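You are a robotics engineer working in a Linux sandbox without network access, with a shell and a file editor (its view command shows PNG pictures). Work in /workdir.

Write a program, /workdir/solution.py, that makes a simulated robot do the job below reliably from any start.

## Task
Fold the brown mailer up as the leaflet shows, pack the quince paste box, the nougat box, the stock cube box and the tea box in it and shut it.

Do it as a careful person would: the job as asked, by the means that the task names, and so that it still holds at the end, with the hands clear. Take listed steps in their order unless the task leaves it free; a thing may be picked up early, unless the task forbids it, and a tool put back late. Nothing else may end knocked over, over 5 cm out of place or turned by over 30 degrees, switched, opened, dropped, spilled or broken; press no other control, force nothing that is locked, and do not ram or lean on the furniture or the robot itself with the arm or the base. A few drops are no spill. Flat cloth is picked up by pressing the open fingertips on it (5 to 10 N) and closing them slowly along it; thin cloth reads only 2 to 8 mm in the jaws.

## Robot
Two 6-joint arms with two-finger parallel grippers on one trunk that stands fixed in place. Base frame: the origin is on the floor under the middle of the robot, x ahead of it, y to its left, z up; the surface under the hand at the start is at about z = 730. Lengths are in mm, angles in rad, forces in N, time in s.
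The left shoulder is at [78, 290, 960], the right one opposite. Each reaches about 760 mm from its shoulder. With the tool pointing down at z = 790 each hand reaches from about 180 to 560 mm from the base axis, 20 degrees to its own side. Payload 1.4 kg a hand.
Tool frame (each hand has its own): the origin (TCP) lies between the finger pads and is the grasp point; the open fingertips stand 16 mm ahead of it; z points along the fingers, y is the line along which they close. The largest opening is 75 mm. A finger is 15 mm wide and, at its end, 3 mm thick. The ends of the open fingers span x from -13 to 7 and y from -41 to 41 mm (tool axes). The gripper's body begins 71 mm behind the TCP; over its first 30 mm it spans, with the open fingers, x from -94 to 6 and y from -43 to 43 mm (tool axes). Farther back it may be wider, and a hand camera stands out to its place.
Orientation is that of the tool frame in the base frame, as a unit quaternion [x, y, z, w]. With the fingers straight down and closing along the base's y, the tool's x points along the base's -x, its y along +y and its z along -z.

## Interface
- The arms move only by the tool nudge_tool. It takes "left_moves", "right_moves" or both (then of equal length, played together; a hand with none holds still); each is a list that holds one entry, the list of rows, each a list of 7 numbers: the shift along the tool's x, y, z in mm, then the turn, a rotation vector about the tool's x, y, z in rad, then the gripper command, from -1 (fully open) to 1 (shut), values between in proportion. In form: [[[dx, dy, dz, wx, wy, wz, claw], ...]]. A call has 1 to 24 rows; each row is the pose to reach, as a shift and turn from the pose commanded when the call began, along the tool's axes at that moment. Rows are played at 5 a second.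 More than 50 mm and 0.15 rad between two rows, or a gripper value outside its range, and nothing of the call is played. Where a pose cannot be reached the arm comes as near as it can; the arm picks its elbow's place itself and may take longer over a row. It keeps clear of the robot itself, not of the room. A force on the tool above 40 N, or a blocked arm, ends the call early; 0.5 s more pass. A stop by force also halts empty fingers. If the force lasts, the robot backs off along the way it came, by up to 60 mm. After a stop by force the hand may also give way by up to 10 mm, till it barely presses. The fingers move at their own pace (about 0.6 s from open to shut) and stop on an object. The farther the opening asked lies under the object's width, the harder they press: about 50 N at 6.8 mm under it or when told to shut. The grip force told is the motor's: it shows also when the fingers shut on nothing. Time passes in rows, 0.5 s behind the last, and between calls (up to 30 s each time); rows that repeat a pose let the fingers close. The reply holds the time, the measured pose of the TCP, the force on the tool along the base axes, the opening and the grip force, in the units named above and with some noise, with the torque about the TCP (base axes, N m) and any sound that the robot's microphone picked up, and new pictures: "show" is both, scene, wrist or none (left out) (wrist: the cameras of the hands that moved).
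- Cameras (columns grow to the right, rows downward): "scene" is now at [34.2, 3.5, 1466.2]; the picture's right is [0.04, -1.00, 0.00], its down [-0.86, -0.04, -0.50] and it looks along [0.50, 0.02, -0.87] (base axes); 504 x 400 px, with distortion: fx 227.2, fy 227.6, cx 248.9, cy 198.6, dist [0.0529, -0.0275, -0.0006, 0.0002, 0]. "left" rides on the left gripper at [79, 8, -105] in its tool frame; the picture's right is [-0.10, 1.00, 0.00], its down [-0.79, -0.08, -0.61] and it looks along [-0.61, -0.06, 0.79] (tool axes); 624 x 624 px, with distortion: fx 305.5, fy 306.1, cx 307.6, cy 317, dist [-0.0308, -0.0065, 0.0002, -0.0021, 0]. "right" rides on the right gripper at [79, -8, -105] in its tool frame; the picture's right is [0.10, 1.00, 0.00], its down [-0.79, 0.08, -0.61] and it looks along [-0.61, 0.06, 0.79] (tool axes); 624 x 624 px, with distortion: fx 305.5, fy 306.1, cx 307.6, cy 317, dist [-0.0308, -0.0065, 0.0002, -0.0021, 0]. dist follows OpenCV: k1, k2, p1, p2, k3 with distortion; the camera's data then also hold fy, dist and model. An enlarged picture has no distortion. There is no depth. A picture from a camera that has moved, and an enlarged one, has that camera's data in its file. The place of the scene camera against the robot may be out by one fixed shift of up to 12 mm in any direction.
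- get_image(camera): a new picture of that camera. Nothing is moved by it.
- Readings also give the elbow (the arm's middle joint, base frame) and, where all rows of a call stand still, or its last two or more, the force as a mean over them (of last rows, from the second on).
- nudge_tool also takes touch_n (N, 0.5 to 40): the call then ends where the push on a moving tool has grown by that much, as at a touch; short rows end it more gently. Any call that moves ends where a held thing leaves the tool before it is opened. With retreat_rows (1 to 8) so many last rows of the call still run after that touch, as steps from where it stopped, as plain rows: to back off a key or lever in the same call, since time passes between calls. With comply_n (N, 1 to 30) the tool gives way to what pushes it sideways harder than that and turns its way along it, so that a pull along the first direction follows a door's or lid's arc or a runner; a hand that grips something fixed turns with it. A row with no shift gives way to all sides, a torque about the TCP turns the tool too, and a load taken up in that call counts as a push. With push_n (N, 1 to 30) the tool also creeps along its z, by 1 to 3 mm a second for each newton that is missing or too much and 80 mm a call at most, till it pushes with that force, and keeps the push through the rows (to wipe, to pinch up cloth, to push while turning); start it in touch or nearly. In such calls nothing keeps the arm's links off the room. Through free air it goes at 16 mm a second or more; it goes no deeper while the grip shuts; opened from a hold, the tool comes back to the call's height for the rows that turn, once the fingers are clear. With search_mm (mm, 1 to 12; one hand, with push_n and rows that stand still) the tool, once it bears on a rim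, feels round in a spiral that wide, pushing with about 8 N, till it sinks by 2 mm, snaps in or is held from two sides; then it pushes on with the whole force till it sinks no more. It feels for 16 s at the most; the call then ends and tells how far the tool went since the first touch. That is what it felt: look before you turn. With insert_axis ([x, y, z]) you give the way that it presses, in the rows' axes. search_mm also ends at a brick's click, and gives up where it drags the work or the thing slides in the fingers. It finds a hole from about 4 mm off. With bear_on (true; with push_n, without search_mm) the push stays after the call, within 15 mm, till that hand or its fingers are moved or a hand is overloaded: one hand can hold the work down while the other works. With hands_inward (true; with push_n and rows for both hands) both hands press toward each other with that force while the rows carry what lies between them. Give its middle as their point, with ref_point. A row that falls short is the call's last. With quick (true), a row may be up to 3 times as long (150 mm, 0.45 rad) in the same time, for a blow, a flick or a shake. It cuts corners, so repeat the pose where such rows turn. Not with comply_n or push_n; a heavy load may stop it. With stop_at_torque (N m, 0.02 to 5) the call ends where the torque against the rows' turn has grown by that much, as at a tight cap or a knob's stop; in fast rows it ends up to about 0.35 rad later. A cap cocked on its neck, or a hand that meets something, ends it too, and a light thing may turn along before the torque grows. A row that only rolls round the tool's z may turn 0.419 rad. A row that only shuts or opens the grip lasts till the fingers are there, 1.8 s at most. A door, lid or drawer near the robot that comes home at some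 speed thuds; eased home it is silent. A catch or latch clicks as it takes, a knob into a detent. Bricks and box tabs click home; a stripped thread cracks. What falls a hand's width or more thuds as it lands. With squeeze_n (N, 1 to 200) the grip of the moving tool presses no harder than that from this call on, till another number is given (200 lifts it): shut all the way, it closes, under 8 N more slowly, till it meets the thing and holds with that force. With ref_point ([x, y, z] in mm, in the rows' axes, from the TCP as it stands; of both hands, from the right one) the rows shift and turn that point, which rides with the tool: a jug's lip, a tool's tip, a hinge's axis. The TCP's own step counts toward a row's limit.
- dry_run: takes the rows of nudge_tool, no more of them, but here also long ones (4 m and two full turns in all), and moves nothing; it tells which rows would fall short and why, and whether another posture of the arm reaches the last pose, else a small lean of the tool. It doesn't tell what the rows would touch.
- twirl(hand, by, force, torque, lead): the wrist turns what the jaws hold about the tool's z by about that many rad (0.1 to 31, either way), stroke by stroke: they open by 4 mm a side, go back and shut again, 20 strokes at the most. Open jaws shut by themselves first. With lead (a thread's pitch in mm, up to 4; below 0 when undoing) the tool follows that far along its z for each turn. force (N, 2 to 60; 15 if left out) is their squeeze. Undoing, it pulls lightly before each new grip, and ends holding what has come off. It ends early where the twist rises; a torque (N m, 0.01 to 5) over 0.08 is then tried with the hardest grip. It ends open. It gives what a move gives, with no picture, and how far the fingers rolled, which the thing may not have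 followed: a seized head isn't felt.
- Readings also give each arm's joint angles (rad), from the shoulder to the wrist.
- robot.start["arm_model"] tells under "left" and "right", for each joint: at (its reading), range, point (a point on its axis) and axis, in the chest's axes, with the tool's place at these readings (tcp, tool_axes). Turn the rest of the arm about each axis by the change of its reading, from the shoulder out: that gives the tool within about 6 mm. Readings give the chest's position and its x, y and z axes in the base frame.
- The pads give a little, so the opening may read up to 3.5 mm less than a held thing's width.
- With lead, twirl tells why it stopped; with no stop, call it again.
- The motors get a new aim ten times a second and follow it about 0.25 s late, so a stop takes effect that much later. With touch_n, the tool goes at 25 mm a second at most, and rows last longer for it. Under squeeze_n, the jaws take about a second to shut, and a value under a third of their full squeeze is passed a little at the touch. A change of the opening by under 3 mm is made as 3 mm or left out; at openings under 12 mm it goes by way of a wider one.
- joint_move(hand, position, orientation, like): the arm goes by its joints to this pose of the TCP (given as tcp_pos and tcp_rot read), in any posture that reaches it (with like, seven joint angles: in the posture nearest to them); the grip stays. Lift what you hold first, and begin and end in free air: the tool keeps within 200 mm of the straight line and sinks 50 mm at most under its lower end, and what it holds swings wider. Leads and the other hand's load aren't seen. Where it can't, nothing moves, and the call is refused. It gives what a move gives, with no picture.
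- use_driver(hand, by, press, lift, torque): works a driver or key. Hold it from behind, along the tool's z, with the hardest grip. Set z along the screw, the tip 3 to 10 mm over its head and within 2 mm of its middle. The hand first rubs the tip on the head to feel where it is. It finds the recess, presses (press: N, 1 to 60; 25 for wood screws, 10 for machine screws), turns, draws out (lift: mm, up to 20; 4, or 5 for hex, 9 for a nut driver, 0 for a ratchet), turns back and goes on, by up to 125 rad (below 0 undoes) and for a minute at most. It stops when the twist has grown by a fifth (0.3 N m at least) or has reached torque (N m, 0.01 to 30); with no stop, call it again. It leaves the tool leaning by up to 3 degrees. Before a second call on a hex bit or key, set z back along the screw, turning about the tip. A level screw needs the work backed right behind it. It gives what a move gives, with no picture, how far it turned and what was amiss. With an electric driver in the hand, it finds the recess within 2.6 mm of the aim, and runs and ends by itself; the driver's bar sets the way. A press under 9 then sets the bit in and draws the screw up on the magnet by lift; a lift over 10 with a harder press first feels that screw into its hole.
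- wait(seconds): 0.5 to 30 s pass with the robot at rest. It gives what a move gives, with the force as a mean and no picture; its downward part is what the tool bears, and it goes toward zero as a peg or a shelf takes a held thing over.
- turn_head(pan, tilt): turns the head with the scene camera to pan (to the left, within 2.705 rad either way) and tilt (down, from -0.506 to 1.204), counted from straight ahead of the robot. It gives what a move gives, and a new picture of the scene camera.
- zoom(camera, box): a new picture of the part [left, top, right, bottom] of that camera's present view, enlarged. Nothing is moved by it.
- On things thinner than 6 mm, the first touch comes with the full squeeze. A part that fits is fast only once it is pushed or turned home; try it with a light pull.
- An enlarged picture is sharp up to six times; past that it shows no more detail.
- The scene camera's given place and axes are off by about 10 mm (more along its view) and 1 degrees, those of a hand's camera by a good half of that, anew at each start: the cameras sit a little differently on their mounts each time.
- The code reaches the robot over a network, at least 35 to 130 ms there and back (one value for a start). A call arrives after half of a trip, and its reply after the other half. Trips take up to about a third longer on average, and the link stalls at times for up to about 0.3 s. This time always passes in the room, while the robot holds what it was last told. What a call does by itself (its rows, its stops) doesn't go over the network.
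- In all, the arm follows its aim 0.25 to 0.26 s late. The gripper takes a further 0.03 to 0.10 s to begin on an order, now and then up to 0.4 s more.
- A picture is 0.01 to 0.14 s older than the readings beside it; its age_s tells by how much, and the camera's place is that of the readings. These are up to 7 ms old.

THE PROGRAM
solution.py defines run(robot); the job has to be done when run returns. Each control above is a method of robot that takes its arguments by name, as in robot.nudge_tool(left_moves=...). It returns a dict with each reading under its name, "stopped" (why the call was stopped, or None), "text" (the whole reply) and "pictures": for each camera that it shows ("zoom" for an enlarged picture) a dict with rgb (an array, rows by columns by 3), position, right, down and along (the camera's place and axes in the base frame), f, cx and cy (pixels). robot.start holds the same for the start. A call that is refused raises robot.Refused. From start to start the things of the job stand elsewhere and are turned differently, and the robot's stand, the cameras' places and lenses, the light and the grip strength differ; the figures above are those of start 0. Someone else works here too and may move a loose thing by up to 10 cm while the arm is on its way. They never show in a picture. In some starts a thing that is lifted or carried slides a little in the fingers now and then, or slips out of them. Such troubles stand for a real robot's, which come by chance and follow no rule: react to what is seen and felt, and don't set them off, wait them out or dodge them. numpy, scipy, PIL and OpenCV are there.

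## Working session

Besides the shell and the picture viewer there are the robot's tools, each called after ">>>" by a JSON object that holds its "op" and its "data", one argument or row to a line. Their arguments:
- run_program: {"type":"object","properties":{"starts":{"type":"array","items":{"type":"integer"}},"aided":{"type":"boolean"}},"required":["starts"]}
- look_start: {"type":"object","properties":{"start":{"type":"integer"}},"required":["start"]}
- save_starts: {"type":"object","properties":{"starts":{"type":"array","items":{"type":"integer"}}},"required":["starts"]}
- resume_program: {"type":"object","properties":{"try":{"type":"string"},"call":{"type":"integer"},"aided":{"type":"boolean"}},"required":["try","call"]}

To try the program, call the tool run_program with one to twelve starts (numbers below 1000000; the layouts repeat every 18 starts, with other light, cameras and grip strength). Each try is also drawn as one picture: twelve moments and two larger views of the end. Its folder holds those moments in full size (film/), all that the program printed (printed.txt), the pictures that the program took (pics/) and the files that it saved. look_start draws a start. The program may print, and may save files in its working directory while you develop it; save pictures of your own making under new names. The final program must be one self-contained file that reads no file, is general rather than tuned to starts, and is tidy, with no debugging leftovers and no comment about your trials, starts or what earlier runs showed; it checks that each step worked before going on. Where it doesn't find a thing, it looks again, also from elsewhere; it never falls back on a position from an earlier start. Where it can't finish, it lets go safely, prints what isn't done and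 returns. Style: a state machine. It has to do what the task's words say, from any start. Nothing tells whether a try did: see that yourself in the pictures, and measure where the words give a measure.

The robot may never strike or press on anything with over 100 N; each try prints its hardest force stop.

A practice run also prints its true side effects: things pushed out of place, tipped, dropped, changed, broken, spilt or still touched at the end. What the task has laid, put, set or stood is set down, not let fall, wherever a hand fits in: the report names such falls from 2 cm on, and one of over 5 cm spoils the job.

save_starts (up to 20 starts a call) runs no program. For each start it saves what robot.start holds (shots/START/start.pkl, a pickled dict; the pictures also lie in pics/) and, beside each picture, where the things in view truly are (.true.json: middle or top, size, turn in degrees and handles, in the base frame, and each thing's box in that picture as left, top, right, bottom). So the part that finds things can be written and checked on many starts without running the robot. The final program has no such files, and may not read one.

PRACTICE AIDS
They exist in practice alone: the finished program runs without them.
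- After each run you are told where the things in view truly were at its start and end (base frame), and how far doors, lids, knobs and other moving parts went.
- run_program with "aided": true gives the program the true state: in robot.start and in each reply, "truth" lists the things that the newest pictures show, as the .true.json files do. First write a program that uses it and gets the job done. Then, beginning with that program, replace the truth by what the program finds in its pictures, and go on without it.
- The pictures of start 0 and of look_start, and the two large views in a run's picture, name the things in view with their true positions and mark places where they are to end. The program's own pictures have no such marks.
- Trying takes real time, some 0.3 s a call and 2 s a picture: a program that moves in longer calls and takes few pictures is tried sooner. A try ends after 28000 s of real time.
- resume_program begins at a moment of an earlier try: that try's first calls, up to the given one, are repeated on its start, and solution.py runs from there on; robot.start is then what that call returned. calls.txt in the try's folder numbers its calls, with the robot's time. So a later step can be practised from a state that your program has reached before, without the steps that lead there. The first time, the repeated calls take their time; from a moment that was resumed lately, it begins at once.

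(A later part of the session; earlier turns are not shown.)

>>> {"op": "run_program", "data": {
  "starts": [53,49,57,58,62,64],
  "aided": true
}}

```text
start 53: the program ran to its end; ended at 794 s after 385 calls; force stops 0; side effects: none; picture: runs/137_start53/film.png
truly, at the start (base frame, mm): brown mailer middle [317.0, 74.0, 731.0], turned -79.0 degrees; quince paste box middle [451.0, 347.0, 739.0], turned -64.0 degrees; brown mailer inside top [321.0, 75.0, 733.0], turned -79.0 degrees; nougat box middle [286.0, -312.0, 739.0], turned 72.0 degrees; stock cube box middle [260.0, 424.0, 739.0], turned 1.0 degrees; tea box middle [490.0, -204.0, 739.0], turned -142.0 degrees; brown mailer right front ear middle [257.0, -59.0, 731.0], turned to -0.0 degrees (shut 90.0, open 0.0); brown mailer right outer wall middle [341.0, -51.0, 731.0], turned to -0.0 degrees (shut 90.0, open 0.0); brown mailer right wall top middle [347.0, -82.0, 731.0], turned to 0.0 degrees (shut 90.0, open 0.0); brown mailer front wall middle [234.0, 58.0, 731.0], turned to 0.0 degrees (shut 90.0, open 0.0); brown mailer right inner wall middle [353.0, -113.0, 731.0], turned to 0.0 degrees (shut 90.0, open 0.0); brown mailer right back ear middle [422.0, -28.0, 731.0], turned to 0.0 degrees (shut 90.0, open 0.0); brown mailer left wall top middle [288.0, 230.0, 731.0], turned to 0.0 degrees (shut 90.0, open 0.0); brown mailer left inner wall middle [282.0, 261.0, 731.0], turned to 0.0 degrees (shut 90.0, open 0.0); brown mailer left outer wall middle [294.0, 199.0, 731.0], turned to -0.0 degrees (shut 90.0, open 0.0); brown mailer left back ear middle [377.0, 207.0, 731.0], turned to 0.0 degrees (shut 90.0, open 0.0)
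truly, at the end (base frame, mm): brown mailer middle [389.0, 6.0, 731.0], turned -91.0 degrees; stock cube box middle [418.0, -1.0, 761.0], turned -91.0 degrees; brown mailer left wall top middle [390.0, 101.0, 788.0], turned to 91.5 degrees (shut 90.0, open 0.0); brown mailer right wall top middle [388.0, -89.0, 788.0], turned to 92.0 degrees (shut 90.0, open 0.0); brown mailer left outer wall middle [390.0, 104.0, 760.0], turned to 89.5 degrees (shut 90.0, open 0.0); brown mailer right front ear middle [356.0, -89.0, 759.0], turned to 89.5 degrees (shut 90.0, open 0.0); brown mailer right outer wall middle [388.0, -93.0, 760.0], turned to 89.5 degrees (shut 90.0, open 0.0); brown mailer left inner wall middle [389.0, 97.0, 760.0], turned to 87.8 degrees (shut 90.0, open 0.0); brown mailer left lid wing middle [390.0, 93.0, 765.0], turned to 90.4 degrees (shut 90.0, open 0.0); brown mailer right inner wall middle [388.0, -86.0, 760.0], turned to 87.3 degrees (shut 90.0, open 0.0); brown mailer right lid wing middle [388.0, -81.0, 765.0], turned to 89.6 degrees (shut 90.0, open 0.0)
truly, parts that move: brown mailer right front ear turns from 90 (shut) to 0 (open) degrees: -0 at the start, -0 to 93.5 on the way, 89.5 at the end; brown mailer right outer wall turns from 90 (shut) to 0 (open) degrees: -0 at the start, -14.4 to 90.5 on the way, 89.5 at the end; brown mailer right wall top turns from 90 (shut) to 0 (open) degrees: 0 at the start, -3.9 to 98.3 on the way, 92 at the end; brown mailer front wall turns from 90 (shut) to 0 (open) degrees: 0 at the start, -1.6 to 119.9 on the way, 89.1 at the end; brown mailer right inner wall turns from 90 (shut) to 0 (open) degrees: 0 at the start, -0.6 to 109.9 on the way, 87.3 at the end; brown mailer right back ear turns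 from 90 (shut) to 0 (open) degrees: 0 at the start, -96 to 160.2 on the way, 89.5 at the end; brown mailer left wall top turns from 90 (shut) to 0 (open) degrees: 0 at the start, 0 to 92.7 on the way, 91.5 at the end; brown mailer left inner wall turns from 90 (shut) to 0 (open) degrees: 0 at the start, 0 to 110.9 on the way, 87.8 at the end
The mailer is folded, packed and shut.

start 49: the program ran to its end; ended at 790 s after 402 calls; force stops 0; side effects: none; picture: runs/137_start49/film.png
truly, at the start (base frame, mm): brown mailer middle [465.0, -16.0, 731.0], turned -112.0 degrees; quince paste box middle [579.0, 317.0, 739.0], turned 170.0 degrees; brown mailer inside top [468.0, -18.0, 733.0], turned -112.0 degrees; nougat box middle [416.0, -356.0, 739.0], turned -152.0 degrees; stock cube box middle [425.0, 274.0, 739.0], turned -119.0 degrees; tea box middle [673.0, -393.0, 739.0], turned -164.0 degrees; brown mailer front wall middle [386.0, 15.0, 731.0], turned to 0.0 degrees (shut 90.0, open 0.0); brown mailer left front ear middle [431.0, 126.0, 731.0], turned to -0.0 degrees (shut 90.0, open 0.0); brown mailer right front ear middle [343.0, -97.0, 731.0], turned to -0.0 degrees (shut 90.0, open 0.0); brown mailer left outer wall middle [511.0, 102.0, 731.0], turned to -0.0 degrees (shut 90.0, open 0.0); brown mailer right outer wall middle [418.0, -134.0, 731.0], turned to -0.0 degrees (shut 90.0, open 0.0); brown mailer left wall top middle [523.0, 131.0, 731.0], turned to 0.0 degrees (shut 90.0, open 0.0); brown mailer right wall top middle [406.0, -164.0, 731.0], turned to 0.0 degrees (shut 90.0, open 0.0); brown mailer left inner wall middle [535.0, 161.0, 731.0], turned to 0.0 degrees (shut 90.0, open 0.0); brown mailer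 right inner wall middle [394.0, -193.0, 731.0], turned to 0.0 degrees (shut 90.0, open 0.0); brown mailer back wall middle [544.0, -48.0, 731.0], turned to -0.0 degrees (shut 90.0, open 0.0)
truly, at the end (base frame, mm): brown mailer middle [407.0, -5.0, 731.0], turned -91.0 degrees; stock cube box middle [436.0, -11.0, 761.0], turned 89.0 degrees; brown mailer right wall top middle [405.0, -100.0, 788.0], turned to 92.3 degrees (shut 90.0, open 0.0); brown mailer right front ear middle [373.0, -99.0, 759.0], turned to 89.5 degrees (shut 90.0, open 0.0); brown mailer left wall top middle [409.0, 91.0, 788.0], turned to 91.5 degrees (shut 90.0, open 0.0); brown mailer right outer wall middle [405.0, -103.0, 760.0], turned to 89.5 degrees (shut 90.0, open 0.0); brown mailer left front ear middle [377.0, 91.0, 759.0], turned to 89.5 degrees (shut 90.0, open 0.0); brown mailer right inner wall middle [405.0, -96.0, 760.0], turned to 87.0 degrees (shut 90.0, open 0.0); brown mailer left outer wall middle [409.0, 94.0, 760.0], turned to 89.5 degrees (shut 90.0, open 0.0); brown mailer right lid wing middle [405.0, -92.0, 765.0], turned to 89.4 degrees (shut 90.0, open 0.0); brown mailer left inner wall middle [409.0, 87.0, 760.0], turned to 87.8 degrees (shut 90.0, open 0.0); brown mailer left lid wing middle [409.0, 83.0, 765.0], turned to 88.9 degrees (shut 90.0, open 0.0)
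truly, parts that move: brown mailer front wall turns from 90 (shut) to 0 (open) degrees: 0 at the start, -3.9 to 121.5 on the way, 89.1 at the end; brown mailer left front ear turns from 90 (shut) to 0 (open) degrees: -0 at the start, -0 to 92 on the way, 89.5 at the end; brown mailer right front ear turns from 90 (shut) to 0 (open) degrees: -0 at the start, -0 to 90.3 on the way, 89.5 at the end; brown mailer left outer wall turns from 90 (shut) to 0 (open) degrees: -0 at the start, -1.9 to 90.5 on the way, 89.5 at the end; brown mailer right outer wall turns from 90 (shut) to 0 (open) degrees: -0 at the start, -0.4 to 90.4 on the way, 89.5 at the end; brown mailer left wall top turns from 90 (shut) to 0 (open) degrees: 0 at the start, -0.1 to 94.5 on the way, 91.5 at the end; brown mailer right wall top turns from 90 (shut) to 0 (open) degrees: 0 at the start, 0 to 98.4 on the way, 92.3 at the end; brown mailer left inner wall turns from 90 (shut) to 0 (open) degrees: 0 at the start, -0.1 to 109.9 on the way, 87.8 at the end
!! 87 clear a move was cut short: stopped in row 5 (left hand): the held thing left the tool; the commanded pose is now th clear:1604,put_aside:1592,fine:2307,play:390
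clear: a move was cut short: stopped in row 5 (left hand): the held thing left the tool; the commanded pose is now the measured one
The mailer is folded, packed and shut.

start 57: the program ran to its end; ended at 825 s after 431 calls; force stops 0; side effects: none; picture: runs/137_start57/film.png
truly, at the start (base frame, mm): brown mailer middle [303.0, 139.0, 731.0], turned -120.0 degrees; quince paste box middle [483.0, 420.0, 739.0], turned 169.0 degrees; brown mailer inside top [307.0, 137.0, 733.0], turned -120.0 degrees; nougat box middle [272.0, -265.0, 739.0], turned -69.0 degrees; stock cube box middle [306.0, 436.0, 739.0], turned -131.0 degrees; tea box middle [496.0, -188.0, 739.0], turned 177.0 degrees; brown mailer left outer wall middle [366.0, 249.0, 731.0], turned to -0.0 degrees (shut 90.0, open 0.0); brown mailer left wall top middle [382.0, 277.0, 731.0], turned to 0.0 degrees (shut 90.0, open 0.0); brown mailer left front ear middle [289.0, 284.0, 731.0], turned to -0.0 degrees (shut 90.0, open 0.0); brown mailer left inner wall middle [397.0, 304.0, 731.0], turned to 0.0 degrees (shut 90.0, open 0.0); brown mailer left back ear middle [435.0, 202.0, 731.0], turned to 0.0 degrees (shut 90.0, open 0.0); brown mailer front wall middle [229.0, 181.0, 731.0], turned to 0.0 degrees (shut 90.0, open 0.0); brown mailer back wall middle [377.0, 97.0, 731.0], turned to -0.0 degrees (shut 90.0, open 0.0); brown mailer left lid wing middle [504.0, 149.0, 731.0], turned to 0.0 degrees (shut 90.0, open 0.0); brown mailer lid middle [450.0, 56.0, 731.0], turned to -0.0 degrees (shut 90.0, open 0.0); brown mailer right front ear middle [171.0, 76.0, 731.0], turned to -0.0 degrees (shut 90.0, open 0.0)
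truly, at the end (base frame, mm): brown mailer middle [402.0, -2.0, 731.0], turned -91.0 degrees; stock cube box middle [431.0, -3.0, 761.0], turned 89.0 degrees; tea box middle [410.0, -35.0, 742.0], turned 178.0 degrees; brown mailer right wall top middle [400.0, -98.0, 788.0], turned to 92.7 degrees (shut 90.0, open 0.0); brown mailer left wall top middle [405.0, 93.0, 788.0], turned to 91.3 degrees (shut 90.0, open 0.0); brown mailer right front ear middle [368.0, -97.0, 759.0], turned to 89.5 degrees (shut 90.0, open 0.0); brown mailer right outer wall middle [400.0, -101.0, 760.0], turned to 89.5 degrees (shut 90.0, open 0.0); brown mailer left outer wall middle [405.0, 96.0, 760.0], turned to 89.5 degrees (shut 90.0, open 0.0); brown mailer right inner wall middle [400.0, -94.0, 760.0], turned to 86.6 degrees (shut 90.0, open 0.0); brown mailer right lid wing middle [400.0, -90.0, 765.0], turned to 88.9 degrees (shut 90.0, open 0.0); brown mailer left inner wall middle [405.0, 89.0, 760.0], turned to 87.9 degrees (shut 90.0, open 0.0); brown mailer right back ear middle [431.0, -98.0, 758.0], turned to 89.5 degrees (shut 90.0, open 0.0); brown mailer left lid wing middle [405.0, 85.0, 765.0], turned to 88.9 degrees (shut 90.0, open 0.0)
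truly, parts that move: brown mailer left outer wall turns from 90 (shut) to 0 (open) degrees: -0 at the start, -1.9 to 90.7 on the way, 89.5 at the end; brown mailer left wall top turns from 90 (shut) to 0 (open) degrees: 0 at the start, 0 to 92.8 on the way, 91.3 at the end; brown mailer left front ear turns from 90 (shut) to 0 (open) degrees: -0 at the start, -0 to 93 on the way, 89.5 at the end; brown mailer left inner wall turns from 90 (shut) to 0 (open) degrees: 0 at the start, 0 to 110.3 on the way, 87.9 at the end; brown mailer left back ear turns from 90 (shut) to 0 (open) degrees: 0 at the start, 0 to 91.8 on the way, 89.5 at the end; brown mailer front wall turns from 90 (shut) to 0 (open) degrees: 0 at the start, -1.7 to 121.5 on the way, 89.1 at the end; brown mailer back wall turns from 90 (shut) to 0 (open) degrees: -0 at the start, -0.1 to 138.1 on the way, 91.3 at the end; brown mailer left lid wing turns from 90 (shut) to 0 (open) degrees: 0 at the start, -1.3 to 161.8 on the way, 88.9 at the end
!! 208 squeeze_side the fingers are not astride the right side wall squeeze_side:1843
squeeze_side: the fingers are not astride the right side wall
!! 230 squeeze_side the fingers are not astride the right side wall squeeze_side:1843
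squeeze_side: the fingers are not astride the right side wall
!! 320 pack a move was cut short: stopped in row 13 (left hand): the held thing left the tool; the commanded pose is now t pack:1935,fine:2307,play:390
pack: a move was cut short: stopped in row 13 (left hand): the held thing left the tool; the commanded pose is now the measured one
The mailer is folded, packed and shut.

start 58: the program ran to its end; ended at 389 s after 307 calls; force stops 0; side effects: ob box front is still touched; picture: runs/137_start58/film.png
truly, at the start (base frame, mm): brown mailer middle [420.0, -18.0, 731.0], turned 135.0 degrees; quince paste box middle [510.0, 369.0, 739.0], turned 177.0 degrees; brown mailer inside top [417.0, -21.0, 733.0], turned 135.0 degrees; nougat box middle [420.0, -336.0, 739.0], turned 80.0 degrees; stock cube box middle [382.0, 404.0, 739.0], turned 110.0 degrees; tea box middle [584.0, -266.0, 739.0], turned -46.0 degrees; brown mailer lid middle [300.0, -137.0, 731.0], turned to -0.0 degrees (shut 90.0, open 0.0); brown mailer back wall middle [359.0, -78.0, 731.0], turned to -0.0 degrees (shut 90.0, open 0.0); brown mailer right lid wing middle [223.0, -61.0, 731.0], turned to 0.0 degrees (shut 90.0, open 0.0); brown mailer tuck flap middle [244.0, -193.0, 731.0], turned to -0.0 degrees (shut 90.0, open 0.0); brown mailer right back ear middle [276.0, 8.0, 731.0], turned to 0.0 degrees (shut 90.0, open 0.0); brown mailer left lid wing middle [376.0, -214.0, 731.0], turned to 0.0 degrees (shut 90.0, open 0.0); brown mailer left back ear middle [445.0, -162.0, 731.0], turned to 0.0 degrees (shut 90.0, open 0.0); brown mailer right inner wall middle [285.0, 117.0, 731.0], turned to 0.0 degrees (shut 90.0, open 0.0); brown mailer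 right wall top middle [307.0, 94.0, 731.0], turned to 0.0 degrees (shut 90.0, open 0.0); brown mailer right outer wall middle [330.0, 72.0, 731.0], turned to -0.0 degrees (shut 90.0, open 0.0)
truly, at the end (base frame, mm): brown mailer middle [374.0, 94.0, 790.0], turned 161.0 degrees; quince paste box middle [493.0, 433.0, 739.0], turned 180.0 degrees; brown mailer inside top [374.0, 92.0, 786.0], turned 161.0 degrees; nougat box middle [362.0, -436.0, 739.0], turned 0.0 degrees; stock cube box middle [343.0, 434.0, 739.0], turned 0.0 degrees; brown mailer front wall middle [374.0, 92.0, 875.0], turned to 2.6 degrees (shut 90.0, open 0.0); brown mailer tuck flap middle [312.0, -87.0, 732.0], turned to 0.0 degrees (shut 90.0, open 0.0); brown mailer lid middle [338.0, -12.0, 731.0], turned to 2.0 degrees (shut 90.0, open 0.0); brown mailer right lid wing middle [236.0, 23.0, 731.0], turned to -0.0 degrees (shut 90.0, open 0.0); brown mailer right front ear middle [261.0, 132.0, 874.0], turned to 0.0 degrees (shut 90.0, open 0.0); brown mailer left front ear middle [487.0, 53.0, 874.0], turned to 0.6 degrees (shut 90.0, open 0.0); brown mailer back wall middle [365.0, 67.0, 732.0], turned to 88.1 degrees (shut 90.0, open 0.0); brown mailer left lid wing middle [439.0, -48.0, 732.0], turned to 0.1 degrees (shut 90.0, open 0.0); brown mailer right outer wall middle [255.0, 135.0, 790.0], turned to -0.0 degrees (shut 90.0, open 0.0); brown mailer left outer wall middle [494.0, 52.0, 790.0], turned to 1.0 degrees (shut 90.0, open 0.0); brown mailer right back ear middle [252.0, 108.0, 733.0], turned to 0.8 degrees (shut 90.0, open 0.0)
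truly, parts that move: brown mailer lid turns from 90 (shut) to 0 (open) degrees: -0 at the start, -0.1 to 2 on the way, 2 at the end; brown mailer back wall turns from 90 (shut) to 0 (open) degrees: -0 at the start, -0 to 94.4 on the way, 88.1 at the end; brown mailer right lid wing turns from 90 (shut) to 0 (open) degrees: 0 at the start, 0 to 0 on the way, -0 at the end; brown mailer tuck flap turns from 90 (shut) to 0 (open) degrees: -0 at the start, -0 to -0 on the way, 0 at the end; brown mailer right back ear turns from 90 (shut) to 0 (open) degrees: 0 at the start, 0 to 0.9 on the way, 0.8 at the end; brown mailer left lid wing turns from 90 (shut) to 0 (open) degrees: 0 at the start, 0 to 0.1 on the way, 0.1 at the end; brown mailer left back ear turns from 90 (shut) to 0 (open) degrees: 0 at the start, -0.1 to 0.5 on the way, 0.5 at the end; brown mailer right inner wall turns from 90 (shut) to 0 (open) degrees: 0 at the start, -0.1 to 0 on the way, -0.1 at the end
 12 (left hand): the held thing left the tool; the commanded pose is now the measured one
!! 174 walls a move was cut short: out of reach, approached as far as the arm can: row 1 (row 1: the arm would meet the rob walls:1711,park:1325,fine:2307,play:390
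walls: a move was cut short: out of reach, approached as far as the arm can: row 1 (row 1: the arm would meet the robot's body; short by 39.0 mm and 0.0 rad)
!! 193 recover a move was cut short: out of reach, approached as far as the arm can: row 1 (row 1: the arm would meet the rob recover:2104,stop_work:2097,free:1342,fine:2307,play:390
recover: a move was cut short: out of reach, approached as far as the arm can: row 1 (row 1: the arm would meet the robot's body; short by 24.0 mm and 0.0 rad)
!! 212 recover a move was cut short: out of reach, approached as far as the arm can: row 1 (row 1: the arm would meet the rob recover:2104,stop_work:2097,free:1342,fine:2307,play:390
recover: a move was cut short: out of reach, approached as far as the arm can: row 1 (row 1: the arm would meet the robot's body; short by 24.0 mm and 0.0 rad)
!! 231 recover a move was cut short: out of reach, approached as far as the arm can: row 1 (row 1: the arm would meet the rob recover:2104,stop_work:2097,free:1342,fine:2307,play:390
recover: a move was cut short: out of reach, approached as far as the arm can: row 1 (row 1: the arm would meet the robot's body; short by 24.0 mm and 0.0 rad)
!! 250 recover a move was cut short: out of reach, approached as far as the arm can: row 1 (row 1: the arm would meet the rob recover:2104,stop_work:2097,free:1342,fine:2307,play:390
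recover: a move was cut short: out of reach, approached as far as the arm can: row 1 (row 1: the arm would meet the robot's body; short by 24.0 mm and 0.0 rad)
!! 269 recover a move was cut short: out of reach, approached as far as the arm can: row 1 (row 1: the arm would meet the rob recover:2104,stop_work:2097,free:1342,fine:2307,play:390
recover: a move was cut short: out of reach, approached as far as the arm can: row 1 (row 1: the arm would meet the robot's body; short by 23.0 mm and 0.0 rad)
letting go: a move was cut short: out of reach, approached as far as the arm can: row 1 (row 1: the arm would meet the robot's body; short by 23.0 mm and 0.0 rad)
letting go: a move was cut short: out of reach, approached as far as the arm can: row 1 (row 1: the arm would meet the robot's body; short by 24.0 mm and 0.0 rad)
Not done: the step 'walls' and those after it.

start 62: the program ran to its end; ended at 806 s after 388 calls; force stops 0; side effects: none; picture: runs/137_start62/film.png
truly, at the start (base frame, mm): brown mailer middle [343.0, 15.0, 731.0], turned 160.0 degrees; quince paste box middle [537.0, 213.0, 739.0], turned 7.0 degrees; brown mailer inside top [341.0, 11.0, 733.0], turned 160.0 degrees; nougat box middle [352.0, -368.0, 739.0], turned 57.0 degrees; stock cube box middle [283.0, 264.0, 739.0], turned 3.0 degrees; tea box middle [529.0, -375.0, 739.0], turned -95.0 degrees; brown mailer left lid wing middle [386.0, -182.0, 731.0], turned to 0.0 degrees (shut 90.0, open 0.0); brown mailer front wall middle [372.0, 94.0, 731.0], turned to 0.0 degrees (shut 90.0, open 0.0); brown mailer lid middle [285.0, -144.0, 731.0], turned to -0.0 degrees (shut 90.0, open 0.0); brown mailer tuck flap middle [257.0, -218.0, 731.0], turned to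 -0.0 degrees (shut 90.0, open 0.0); brown mailer right front ear middle [259.0, 134.0, 731.0], turned to -0.0 degrees (shut 90.0, open 0.0); brown mailer left back ear middle [426.0, -105.0, 731.0], turned to 0.0 degrees (shut 90.0, open 0.0); brown mailer back wall middle [313.0, -65.0, 731.0], turned to -0.0 degrees (shut 90.0, open 0.0); brown mailer left front ear middle [484.0, 52.0, 731.0], turned to -0.0 degrees (shut 90.0, open 0.0); brown mailer right outer wall middle [223.0, 58.0, 731.0], turned to -0.0 degrees (shut 90.0, open 0.0); brown mailer right lid wing middle [183.0, -107.0, 731.0], turned to 0.0 degrees (shut 90.0, open 0.0)
truly, at the end (base frame, mm): brown mailer middle [412.0, -1.0, 731.0], turned -91.0 degrees; stock cube box middle [441.0, -8.0, 761.0], turned -91.0 degrees; brown mailer right wall top middle [410.0, -96.0, 788.0], turned to 92.2 degrees (shut 90.0, open 0.0); brown mailer right front ear middle [378.0, -96.0, 759.0], turned to 89.5 degrees (shut 90.0, open 0.0); brown mailer left wall top middle [414.0, 94.0, 788.0], turned to 91.4 degrees (shut 90.0, open 0.0); brown mailer right outer wall middle [410.0, -100.0, 760.0], turned to 89.5 degrees (shut 90.0, open 0.0); brown mailer right inner wall middle [410.0, -92.0, 760.0], turned to 87.1 degrees (shut 90.0, open 0.0); brown mailer left outer wall middle [414.0, 97.0, 760.0], turned to 89.5 degrees (shut 90.0, open 0.0); brown mailer right lid wing middle [410.0, -88.0, 765.0], turned to 88.9 degrees (shut 90.0, open 0.0); brown mailer left inner wall middle [414.0, 90.0, 760.0], turned to 87.8 degrees (shut 90.0, open 0.0); brown mailer left lid wing middle [414.0, 86.0, 765.0], turned to 88.9 degrees (shut 90.0, open 0.0)
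truly, parts that move: brown mailer left lid wing turns from 90 (shut) to 0 (open) degrees: 0 at the start, -1.3 to 163.7 on the way, 88.9 at the end; brown mailer front wall turns from 90 (shut) to 0 (open) degrees: 0 at the start, -2.2 to 121.5 on the way, 89.1 at the end; brown mailer lid turns from 90 (shut) to 0 (open) degrees: -0 at the start, -1.3 to 91.1 on the way, 91.1 at the end; brown mailer tuck flap turns from 90 (shut) to 0 (open) degrees: -0 at the start, -0 to 139.9 on the way, 88.5 at the end; brown mailer right front ear turns from 90 (shut) to 0 (open) degrees: -0 at the start, -0 to 93.8 on the way, 89.5 at the end; brown mailer left back ear turns from 90 (shut) to 0 (open) degrees: 0 at the start, 0 to 92.1 on the way, 89.5 at the end; brown mailer back wall turns from 90 (shut) to 0 (open) degrees: -0 at the start, -0 to 138.5 on the way, 91.3 at the end; brown mailer left front ear turns from 90 (shut) to 0 (open) degrees: -0 at the start, -0 to 93.6 on the way, 89.5 at the end
The mailer is folded, packed and shut.

start 64: the program ran to its end; ended at 757 s after 372 calls; force stops 0; side effects: none; picture: runs/137_start64/film.png
truly, at the start (base frame, mm): brown mailer middle [442.0, 18.0, 731.0], turned -98.0 degrees; quince paste box middle [586.0, 232.0, 739.0], turned -3.0 degrees; brown mailer inside top [446.0, 17.0, 733.0], turned -98.0 degrees; nougat box middle [577.0, -325.0, 739.0], turned -43.0 degrees; stock cube box middle [462.0, 293.0, 739.0], turned 23.0 degrees; tea box middle [411.0, -419.0, 739.0], turned 159.0 degrees; brown mailer right inner wall middle [417.0, -171.0, 731.0], turned to 0.0 degrees (shut 90.0, open 0.0); brown mailer right wall top middle [421.0, -140.0, 731.0], turned to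 0.0 degrees (shut 90.0, open 0.0); brown mailer right front ear middle [343.0, -90.0, 731.0], turned to -0.0 degrees (shut 90.0, open 0.0); brown mailer right outer wall middle [425.0, -108.0, 731.0], turned to -0.0 degrees (shut 90.0, open 0.0); brown mailer right back ear middle [509.0, -112.0, 731.0], turned to 0.0 degrees (shut 90.0, open 0.0); brown mailer front wall middle [358.0, 29.0, 731.0], turned to 0.0 degrees (shut 90.0, open 0.0); brown mailer right lid wing middle [595.0, -112.0, 731.0], turned to 0.0 degrees (shut 90.0, open 0.0); brown mailer back wall middle [526.0, 6.0, 731.0], turned to -0.0 degrees (shut 90.0, open 0.0); brown mailer left inner wall middle [467.0, 206.0, 731.0], turned to 0.0 degrees (shut 90.0, open 0.0); brown mailer lid middle [609.0, -5.0, 731.0], turned to -0.0 degrees (shut 90.0, open 0.0)
truly, at the end (base frame, mm): brown mailer middle [408.0, -2.0, 731.0], turned -92.0 degrees; stock cube box middle [436.0, -9.0, 761.0], turned -92.0 degrees; brown mailer right wall top middle [404.0, -97.0, 788.0], turned to 92.4 degrees (shut 90.0, open 0.0); brown mailer left wall top middle [411.0, 93.0, 788.0], turned to 91.8 degrees (shut 90.0, open 0.0); brown mailer right front ear middle [372.0, -96.0, 759.0], turned to 89.5 degrees (shut 90.0, open 0.0); brown mailer right outer wall middle [404.0, -101.0, 760.0], turned to 89.5 degrees (shut 90.0, open 0.0); brown mailer left front ear middle [379.0, 94.0, 759.0], turned to 89.5 degrees (shut 90.0, open 0.0); brown mailer left outer wall middle [411.0, 96.0, 760.0], turned to 89.5 degrees (shut 90.0, open 0.0); brown mailer right inner wall middle [404.0, -93.0, 760.0], turned to 86.9 degrees (shut 90.0, open 0.0); brown mailer right lid wing middle [405.0, -89.0, 765.0],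 turned to 89.7 degrees (shut 90.0, open 0.0); brown mailer left inner wall middle [411.0, 89.0, 760.0], turned to 87.5 degrees (shut 90.0, open 0.0)
truly, parts that move: brown mailer right inner wall turns from 90 (shut) to 0 (open) degrees: 0 at the start, 0 to 100.1 on the way, 86.9 at the end; brown mailer right wall top turns from 90 (shut) to 0 (open) degrees: 0 at the start, 0 to 98.3 on the way, 92.4 at the end; brown mailer right front ear turns from 90 (shut) to 0 (open) degrees: -0 at the start, -0 to 94.1 on the way, 89.5 at the end; brown mailer right outer wall turns from 90 (shut) to 0 (open) degrees: -0 at the start, -0.9 to 90.6 on the way, 89.5 at the end; brown mailer right back ear turns from 90 (shut) to 0 (open) degrees: 0 at the start, -95.7 to 159.4 on the way, 89.5 at the end; brown mailer front wall turns from 90 (shut) to 0 (open) degrees: 0 at the start, -1.9 to 120.6 on the way, 89.1 at the end; brown mailer right lid wing turns from 90 (shut) to 0 (open) degrees: 0 at the start, -2.8 to 163.8 on the way, 89.7 at the end; brown mailer back wall turns from 90 (shut) to 0 (open) degrees: -0 at the start, -0 to 138.6 on the way, 91.3 at the end
The mailer is folded, packed and shut.
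```

```bash
cd /workdir/dev; grep -a "^!!\|^==" ../runs/137_start58/log.txt | cut -c1-170 | head -30; awk '/== lift/,/== recover call 17/' ../runs/137_start58/log.txt | cut -c1-230 | tail -32
```

```text
== survey call 0 t=0 cpu=0
== calibrate call 6 t=5 cpu=1
== calibrate call 17 t=43 cpu=3
== lay_out call 28 t=80 cpu=6
== clear call 29 t=80 cpu=6
== clear call 44 t=97 cpu=7
== clear call 59 t=114 cpu=8
== clear call 74 t=132 cpu=9
!! clear Trouble('a move was cut short: stopped in row 12 (left hand): the held thing left the tool; the commanded pose is now the measured one') clear:1604,put_aside:159
== recover call 89 t=147 cpu=9
== clear call 96 t=155 cpu=10
== clear call 113 t=175 cpu=11
== place call 121 t=175 cpu=11
== place call 132 t=198 cpu=12
== place call 139 t=218 cpu=13
== place call 146 t=234 cpu=14
== lift call 147 t=234 cpu=14
== walls call 156 t=259 cpu=14
!! walls Trouble("a move was cut short: out of reach, approached as far as the arm can: row 1 (row 1: the arm would meet the robot's body; short by 39.0 mm and 0.0 rad)")
== recover call 175 t=284 cpu=14
!! recover Trouble("a move was cut short: out of reach, approached as far as the arm can: row 1 (row 1: the arm would meet the robot's body; short by 24.0 mm and 0.0 rad)
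== recover call 194 t=299 cpu=14
!! recover Trouble("a move was cut short: out of reach, approached as far as the arm can: row 1 (row 1: the arm would meet the robot's body; short by 24.0 mm and 0.0 rad)
== recover call 213 t=314 cpu=15
!! recover Trouble("a move was cut short: out of reach, approached as far as the arm can: row 1 (row 1: the arm would meet the robot's body; short by 24.0 mm and 0.0 rad)
== recover call 232 t=329 cpu=15
!! recover Trouble("a move was cut short: out of reach, approached as far as the arm can: row 1 (row 1: the arm would meet the robot's body; short by 24.0 mm and 0.0 rad)
== recover call 251 t=344 cpu=15
!! recover Trouble("a move was cut short: out of reach, approached as far as the arm can: row 1 (row 1: the arm would meet the robot's body; short by 23.0 mm and 0.0 rad)
== lift call 147 t=234 cpu=14
[148]   approach r:19 w=0.0/36 lag=[ 2  1 -3] F=[0 0 2]
[149]   locate [397.4 152.8] turn -108.3 d=0.1 share=1.00  | true [392.0, 151.0, 732.0] 162.0 0 
[150]   lift r:12 w=0.0/36 lag=[ 4  2 -5] F=[-1  3 16]
[151]   approach l:8 w=49.9/0 lag=[ 0  3 -2] F=[4 1 1] r:0 w=0.0/36 lag=[ 4  2 -5] F=[ 0  3 16]
[152]   locate [397.5 152.8] turn -108.3 d=0.2 share=0.98  | true [392.0, 151.0, 732.0] 162.0 0 
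[155]   lift l:61 w=49.9/0 lag=[ 3 -2 -5] F=[ 3  1 -1] r:0 w=0.0/36 lag=[ 4  2 -5] F=[ 0  3 15]
[156]   locate [398.2 152.6] turn -108.5 d=0.8 share=0.89 base=24 | true [390.0, 146.0, 755.0] 161.0 24 back=24
== walls call 156 t=259 cpu=14
[157]   pinch_base l:24 w=2.2/53 lag=[1 0 1] F=[-1 -1  1] r:0 w=0.0/36 lag=[ 4  2 -5] F=[ 0  3 16]
[158]   walls l:16 w=2.2/54 lag=[3 5 3] F=[ 2 -1 12] r:10 w=0.0/36 lag=[ 0  1 -2] F=[0 0 4]
[159]   walls l:0 w=2.2/53 lag=[3 6 2] F=[ 2 -1 12] r:9 w=0.0/36 lag=[ 3 -4 -2] F=[-1  0 -4]
   <160> right hand out of reach, approached as far as the arm can: row 1 (row 1: the arm would meet the robot's body; short by 34.0 mm and 0.0 rad)
   <163> right hand out of reach, approached as far as the arm can: row 1 (row 1: the arm would meet the robot's body; short by 37.0 mm and 0.0 rad)
   <166> right hand out of reach, approached as far as the arm can: row 1 (row 1: the arm would meet the robot's body; short by 36.0 mm and 0.0 rad)
   <169> right hand out of reach, approached as far as the arm can: row 1 (row 1: the arm would meet the robot's body; short by 38.0 mm and 0.0 rad)
   <172> right hand out of reach, approached as far as the arm can: row 1 (row 1: the arm would meet the robot's body; short by 39.0 mm and 0.0 rad)
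!! walls Trouble("a move was cut short: out of reach, approached as far as the arm can: row 1 (row 1: the arm would meet the robot's body; short by 39.0 mm and 0.0 rad)") walls:1711,park:1325,fine:2307,play:390
[175] FAIL [374.0, 94.0, 788.0] 161.0 91 back=92 front=1
== recover call 175 t=284 cpu=14
```

```bash
cd /workdir/dev; awk '/== clear call 7/,/== place/' ../runs/137_start49/log.txt | cut -c1-200 | grep -B12 -A22 '^!!'; echo ------; grep -a -B12 -A32 '^!! pack' ../runs/137_start57/log.txt | cut -c1-200 | grep -v agree
```

```text
== clear call 73 t=130 cpu=8
[75]   fit_box quince paste box (array([381.3, 436.5, 739.5]), -1.1) | true [385.0, 432.0, 739.0] 179.0 0
[77]   fit_box tea box (array([ 461.8, -436.5,  739.5]), 0.5) | true [463.0, -442.0, 739.0] -180.0 0
[79]   fit_box nougat box (array([ 588.6, -433.4,  739. ]), 0.4) | true [590.0, -439.0, 739.0] 180.0 0
[81]   fit_box stock cube box (array([421.7, 278.5, 739. ]), 61.7) | true [425.0, 274.0, 739.0] -119.0 0
[82]   pick l:12 w=75.0/0 lag=[ 2 -2  0] F=[0 0 0]
[82]   fit_box stock cube box (array([419.3, 274.5, 739. ]), 60.9) | true [425.0, 274.0, 739.0] -119.0 0
[83]   pick l:10 w=49.0/50 lag=[1 0 0] F=[-1  1  1]
[84]   pick l:3 w=49.0/50 lag=[ 2 -1 -2] F=[ 0  0 -2]
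   <85> stopped in row 5 (left hand): the held thing left the tool; the commanded pose is now the measured one
!! clear Trouble('a move was cut short: stopped in row 5 (left hand): the held thing left the tool; the commanded pose is now the measured one') clear:1604,put_aside:1592,fine:2307,play:390
[88] FAIL [465.0, -16.0, 731.0] -112.0 0 
== recover call 88 t=142 cpu=9
[92]   park r:1 w=75.0/0 lag=[0 1 0] F=[ 0 -1 -1]
[93]   free l:10 w=58.4/0 lag=[ 1 -2 -3] F=[ 0 -1 -1]
[94]   park l:8 w=74.5/0 lag=[0 1 1] F=[-2  1  1]
[95]   locate [462.3 -10.8] turn -21.5 d=0.1 share=1.00  | true [465.0, -16.0, 731.0] -112.0 0 
== clear call 95 t=151 cpu=9
[97]   fit_box quince paste box (array([381.3, 436.5, 739.5]), 178.9) | true [385.0, 432.0, 739.0] 179.0 0
[99]   fit_box tea box (array([ 461.7, -436.8,  739.5]), 0.6) | true [463.0, -442.0, 739.0] -180.0 0
[101]   fit_box nougat box (array([ 588.6, -433.4,  739. ]), -179.6) | true [590.0, -439.0, 739.0] 180.0 0
[103]   fit_box stock cube box (array([446.8, 308.8, 739. ]), 47.8) | true [450.0, 304.0, 739.0] -133.0 0
[104]   pick l:10 w=74.5/0 lag=[-1  1  2] F=[ 1 -3  1]
[104]   fit_box stock cube box (array([445.3, 304.8, 739. ]), 46.6) | true [450.0, 304.0, 739.0] -133.0 0
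[105]   pick l:10 w=49.0/50 lag=[ 0 -2 -1] F=[ 0 -1  2]
[106]   pick l:3 w=49.0/50 lag=[ 0 -3 -3] F=[ 1 -2 -1]
[107]   put_aside l:8 w=49.0/50 lag=[1 1 1] F=[0 0 0]
[108]   set_down l:9 w=49.0/50 lag=[-1 -1  1] F=[0 0 1]
[109]   put_aside l:5 w=74.1/0 lag=[ 0 -2  0] F=[-1  2 -2]
[110]   park l:8 w=74.1/0 lag=[-2 -2 -2] F=[-3  3  1]
== clear call 110 t=169 cpu=10
[112]   fit_box quince paste box (array([381.3, 436.5, 739.5]), 178.9) | true [385.0, 432.0, 739.0] 179.0 0
[114]   fit_box tea box (array([ 461.7, -436.6,  739.5]), -179.5) | true [463.0, -442.0, 739.0] -180.0 0
------
[307]   pack r:3 w=59.1/0 lag=[-1 -1  0] F=[0 0 1]
[308]   pack r:7 w=59.1/0 lag=[ 1 -1 -3] F=[ 0  0 -1]
[309]   park r:16 w=75.0/0 lag=[0 0 0] F=[1 1 0]
[310]   locate [422.5   2.5] turn 27.6 d=0.1 share=0.85 lid=1 | true [423.0, 2.0, 731.0] -62.0 0 Lbe=90 Linner=87 Louter=90 Ltop=92 Rfe=90
== pack call 311 t=565 cpu=24
[313]   fit_box stock cube box (array([309.7, 437.1, 739. ]), 48.3) | true [306.0, 436.0, 739.0] -131.0 0
[314]   locate [422.6   2.5] turn 27.6 d=0.1 share=0.85 lid=1 | true [423.0, 2.0, 731.0] -62.0 0 Lbe=90 Linner=87 Louter=90 Ltop=92 Rfe=90
[315]   pick l:12 w=75.0/0 lag=[ 0 -1  0] F=[ 0  2 -1]
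[315]   fit_box stock cube box (array([307.6, 434.3, 739. ]), 49.3) | true [306.0, 436.0, 739.0] -131.0 0
[316]   pick l:10 w=49.2/53 lag=[-1 -3 -1] F=[ 0 -1  2]
[317]   pick l:3 w=49.2/53 lag=[ 0 -2 -1] F=[ 0  0 -4]
   <318> heard: thud | stopped in row 13 (left hand): the held thing left the tool; the commanded pose is now the measured one
!! pack Trouble('a move was cut short: stopped in row 13 (left hand): the held thing left the tool; the commanded pose is now the measured one') pack:1935,fine:2307,play:390
[321] FAIL [423.0, 2.0, 731.0] -62.0 0 back=89 front=89 Lbe=90 Lfe=90 Linner=87 Louter=90 Ltop=92
== recover call 321 t=580 cpu=26
[325]   park r:1 w=75.0/0 lag=[0 0 0] F=[2 2 1]
[326]   free l:10 w=75.0/0 lag=[-1  1 -1] F=[ 0  1 -2]
[327]   park l:10 w=75.0/0 lag=[ 1 -1 -3] F=[ 2 -3 -1]
[328]   locate [422.6   2.5] turn 27.5 d=0.1 share=0.84 lid=1 | true [423.0, 2.0, 731.0] -62.0 0 Lbe=90 Lfe=90 Linner=87 Louter=90 Ltop=92 Rfe=90
== pack call 328 t=589 cpu=27
[330]   fit_box stock cube box (array([340.9, 177.6, 739. ]), 0.8) | true [340.0, 176.0, 739.0] -178.0 0
[331]   locate [422.6   2.5] turn 27.6 d=0.0 share=0.84 lid=1 | true [423.0, 2.0, 731.0] -62.0 0 Lbe=90 Lfe=90 Linner=87 Louter=90 Ltop=92 Rfe=90
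[332]   pick l:13 w=75.0/0 lag=[-2 -1 -1] F=[-1 -1  1]
[332]   fit_box stock cube box (array([338.8, 178.1, 739. ]), 1.4) | true [340.0, 176.0, 739.0] -178.0 0
[333]   pick l:10 w=49.2/53 lag=[-2 -1 -2] F=[0 1 2]
[334]   pick l:3 w=49.2/53 lag=[-3 -1 -2] F=[ 0  1 -2]
[335]   pack l:16 w=49.2/53 lag=[-2 -2 -2] F=[ 0  0 -1]
[336]   locate [422.6   2.4] turn 27.4 d=0.3 share=0.88 lid=-0 | true [423.0, 2.0, 731.0] -62.0 0 back=89 front=89 Lbe=90 Lfe=90 Linner=87 Louter=90 Ltop=92 Rinner=86 Rtop=93
[337]   pack l:1 w=49.2/52 lag=[-2 -2 -2] F=[0 0 0]
[338]   set_down l:10 w=49.2/53 lag=[-3 -2 -1] F=[ 0 -1  1]
[339]   pack l:3 w=55.2/0 lag=[-3 -2 -2] F=[-2 -2  1]
[340]   push_back l:23 w=55.2/0 lag=[-1  0 -1] F=[ 3  1 -2]
[341]   park l:22 w=75.0/0 lag=[ 0 -1 -2] F=[ 0 -3 -1]
[342]   locate [423.6   2.6] turn 27.8 d=1.0 share=0.84 lid=1 | true [424.0, 2.0, 731.0] -62.0 0 Lbe=90 Lfe=90 Linner=87 Louter=90 Ltop=92
== pack call 343 t=618 cpu=30
[345]   fit_box nougat box (array([ 488.4, -436. ,  739. ]), -179.7) | true [494.0, -436.0, 739.0] 1.0 0
[346]   locate [423.6   2.6] turn 27.8 d=0.0 share=0.84 lid=1 | true [424.0, 2.0, 731.0] -62.0 0 Lbe=90 Lfe=90 Linner=87 Louter=90 Ltop=92
[347]   approach r:19 w=30.6/0 lag=[ 0 -1 -1] F=[ 0 -2  1]
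[348]   locate [423.6   2.6] turn 27.8 d=0.0 share=0.82 lid=1 | true [424.0, 2.0, 731.0] -62.0 0 back=89 front=89 Rbe=90 Rfe=90 Rinner=86 Router=90 Rtop=93
[349]   take_hold r:9 w=2.4/54 lag=[-1 -1 -1] F=[1 0 2]
[350]   take_hold r:1 w=2.4/54 lag=[ 0 -2 -1] F=[ 0 -3  4]
[351]   slide r:16 w=2.4/54 lag=[ 2 -4  0] F=[1 0 1]
[352]   let_go r:6 w=29.4/0 lag=[1 0 0] F=[ 0  0 -1]
[353]   park r:21 w=74.7/0 lag=[ 1 -1 -1] F=[ 0 -1  0]
[354]   locate [421.6   3. ] turn -26.7 d=4.5 share=0.92 lid=1 | true [422.0, 2.0, 731.0] -116.0 0 Lfe=90 Rbe=90 Router=90 Rtop=93
```

```bash
cd /workdir/dev; grep -a -B8 -A22 '^!! clear' ../runs/137_start58/log.txt | cut -c1-200 | grep -v agree; grep -a -c "held thing" ../runs/1[03][0-9]_start*/log.txt | grep -v ":0"; grep -a -B1 "held thing" ../runs/1[03][0-9]_start*/log.txt | grep -a "pick\|put_aside\|pack\|set_down" | cut -c1-150
```

```text
[78]   fit_box tea box (array([ 502.8, -434.6,  739.5]), 0.2) | true [496.0, -435.0, 739.0] 0.0 0
[80]   fit_box nougat box (array([ 369.3, -435.3,  739. ]), -179.7) | true [362.0, -436.0, 739.0] 0.0 0
[82]   fit_box stock cube box (array([386.8, 403.7, 739. ]), 110.0) | true [382.0, 404.0, 739.0] 110.0 0
[83]   pick l:19 w=75.0/0 lag=[1 0 0] F=[0 0 1]
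[83]   fit_box stock cube box (array([387.9, 402.2, 739. ]), 110.5) | true [382.0, 404.0, 739.0] 110.0 0
[84]   pick l:10 w=49.3/52 lag=[ 0  1 -1] F=[0 1 2]
[85]   pick l:3 w=49.3/52 lag=[ 0  0 -3] F=[ 0 -3 -3]
   <86> stopped in row 12 (left hand): the held thing left the tool; the commanded pose is now the measured one
!! clear Trouble('a move was cut short: stopped in row 12 (left hand): the held thing left the tool; the commanded pose is now the measured one') clear:1604,put_aside:1592,fine:2307,play:390
[89] FAIL [420.0, -18.0, 731.0] 135.0 0 
== recover call 89 t=147 cpu=9
[93]   park r:1 w=75.0/0 lag=[ 0 -1 -1] F=[ 3  0 -1]
[94]   free l:10 w=58.6/0 lag=[ 0  0 -2] F=[ 1  0 -3]
[95]   park l:6 w=74.4/0 lag=[ 0 -1  0] F=[ 0 -2  0]
[96]   locate [425.8 -16.4] turn -135.0 d=0.0 share=0.99  | true [420.0, -18.0, 731.0] 135.0 0 
== clear call 96 t=155 cpu=10
[98]   fit_box quince paste box (array([496.8, 432.5, 739.5]), 179.2) | true [493.0, 433.0, 739.0] 180.0 0
[100]   fit_box tea box (array([ 502.8, -434.6,  739.5]), 0.2) | true [496.0, -435.0, 739.0] 0.0 0
[102]   fit_box nougat box (array([ 369.2, -435.2,  739. ]), 0.5) | true [362.0, -436.0, 739.0] 0.0 0
[104]   fit_box stock cube box (array([356.4, 402.8, 739. ]), 57.2) | true [352.0, 403.0, 739.0] 57.0 0
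[105]   pick l:11 w=74.4/0 lag=[ 1 -1  0] F=[0 0 1]
[105]   fit_box stock cube box (array([345.5, 474.8, 739. ]), 59.2) | true [339.0, 487.0, 739.0] 60.0 0
[106]   pick l:4 w=74.4/0 lag=[2 0 0] F=[1 2 0]
[106]   fit_box stock cube box (array([341. , 497.4, 739. ]), 61.9) | true [337.0, 497.0, 739.0] 61.0 0
[107]   pick l:3 w=74.4/0 lag=[1 0 1] F=[-1 -3  0]
[107]   fit_box stock cube box (array([342.3, 498.5, 739. ]), 62.1) | true [337.0, 497.0, 739.0] 61.0 0
[108]   pick l:10 w=49.0/52 lag=[2 1 0] F=[-1  0  3]
[109]   pick l:3 w=49.0/52 lag=[ 1 -1 -2] F=[ 0 -1 -3]
[110]   put_aside l:10 w=49.0/52 lag=[ 0  1 -3] F=[-1 -3 -2]
[111]   set_down l:9 w=49.0/52 lag=[1 1 1] F=[0 0 2]
[112]   put_aside l:5 w=74.1/0 lag=[ 0 -1  0] F=[ 0 -2 -1]
../runs/100_start1/log.txt:4
../runs/100_start2/log.txt:7
../runs/100_start4/log.txt:3
../runs/100_start5/log.txt:2
../runs/103_start12/log.txt:4
../runs/103_start13/log.txt:7
../runs/103_start3/log.txt:2
../runs/103_start6/log.txt:4
../runs/103_start7/log.txt:3
../runs/108_start39/log.txt:3
../runs/108_start40/log.txt:3
../runs/108_start42/log.txt:3
../runs/108_start44/log.txt:8
../runs/108_start46/log.txt:2
../runs/135_start27/log.txt:5
../runs/135_start33/log.txt:2
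../runs/135_start34/log.txt:4
../runs/135_start41/log.txt:5
../runs/137_start49/log.txt:8
../runs/137_start53/log.txt:6
../runs/137_start57/log.txt:6
../runs/137_start58/log.txt:2
../runs/137_start62/log.txt:3
../runs/137_start64/log.txt:2
../runs/137_start49/log.txt-[84]   pick l:3 w=49.0/50 lag=[ 2 -1 -2] F=[ 0  0 -2]
../runs/137_start49/log.txt:!! clear Trouble('a move was cut short: stopped in row 5 (left hand): the held thing left the tool; the commanded pose is 
../runs/137_start57/log.txt-[317]   pick l:3 w=49.2/53 lag=[ 0 -2 -1] F=[ 0  0 -4]
../runs/137_start57/log.txt:!! pack Trouble('a move was cut short: stopped in row 13 (left hand): the held thing left the tool; the commanded pose is 
../runs/137_start58/log.txt-[85]   pick l:3 w=49.3/52 lag=[ 0  0 -3] F=[ 0 -3 -3]
../runs/137_start58/log.txt:!! clear Trouble('a move was cut short: stopped in row 12 (left hand): the held thing left the tool; the commanded pose is
```

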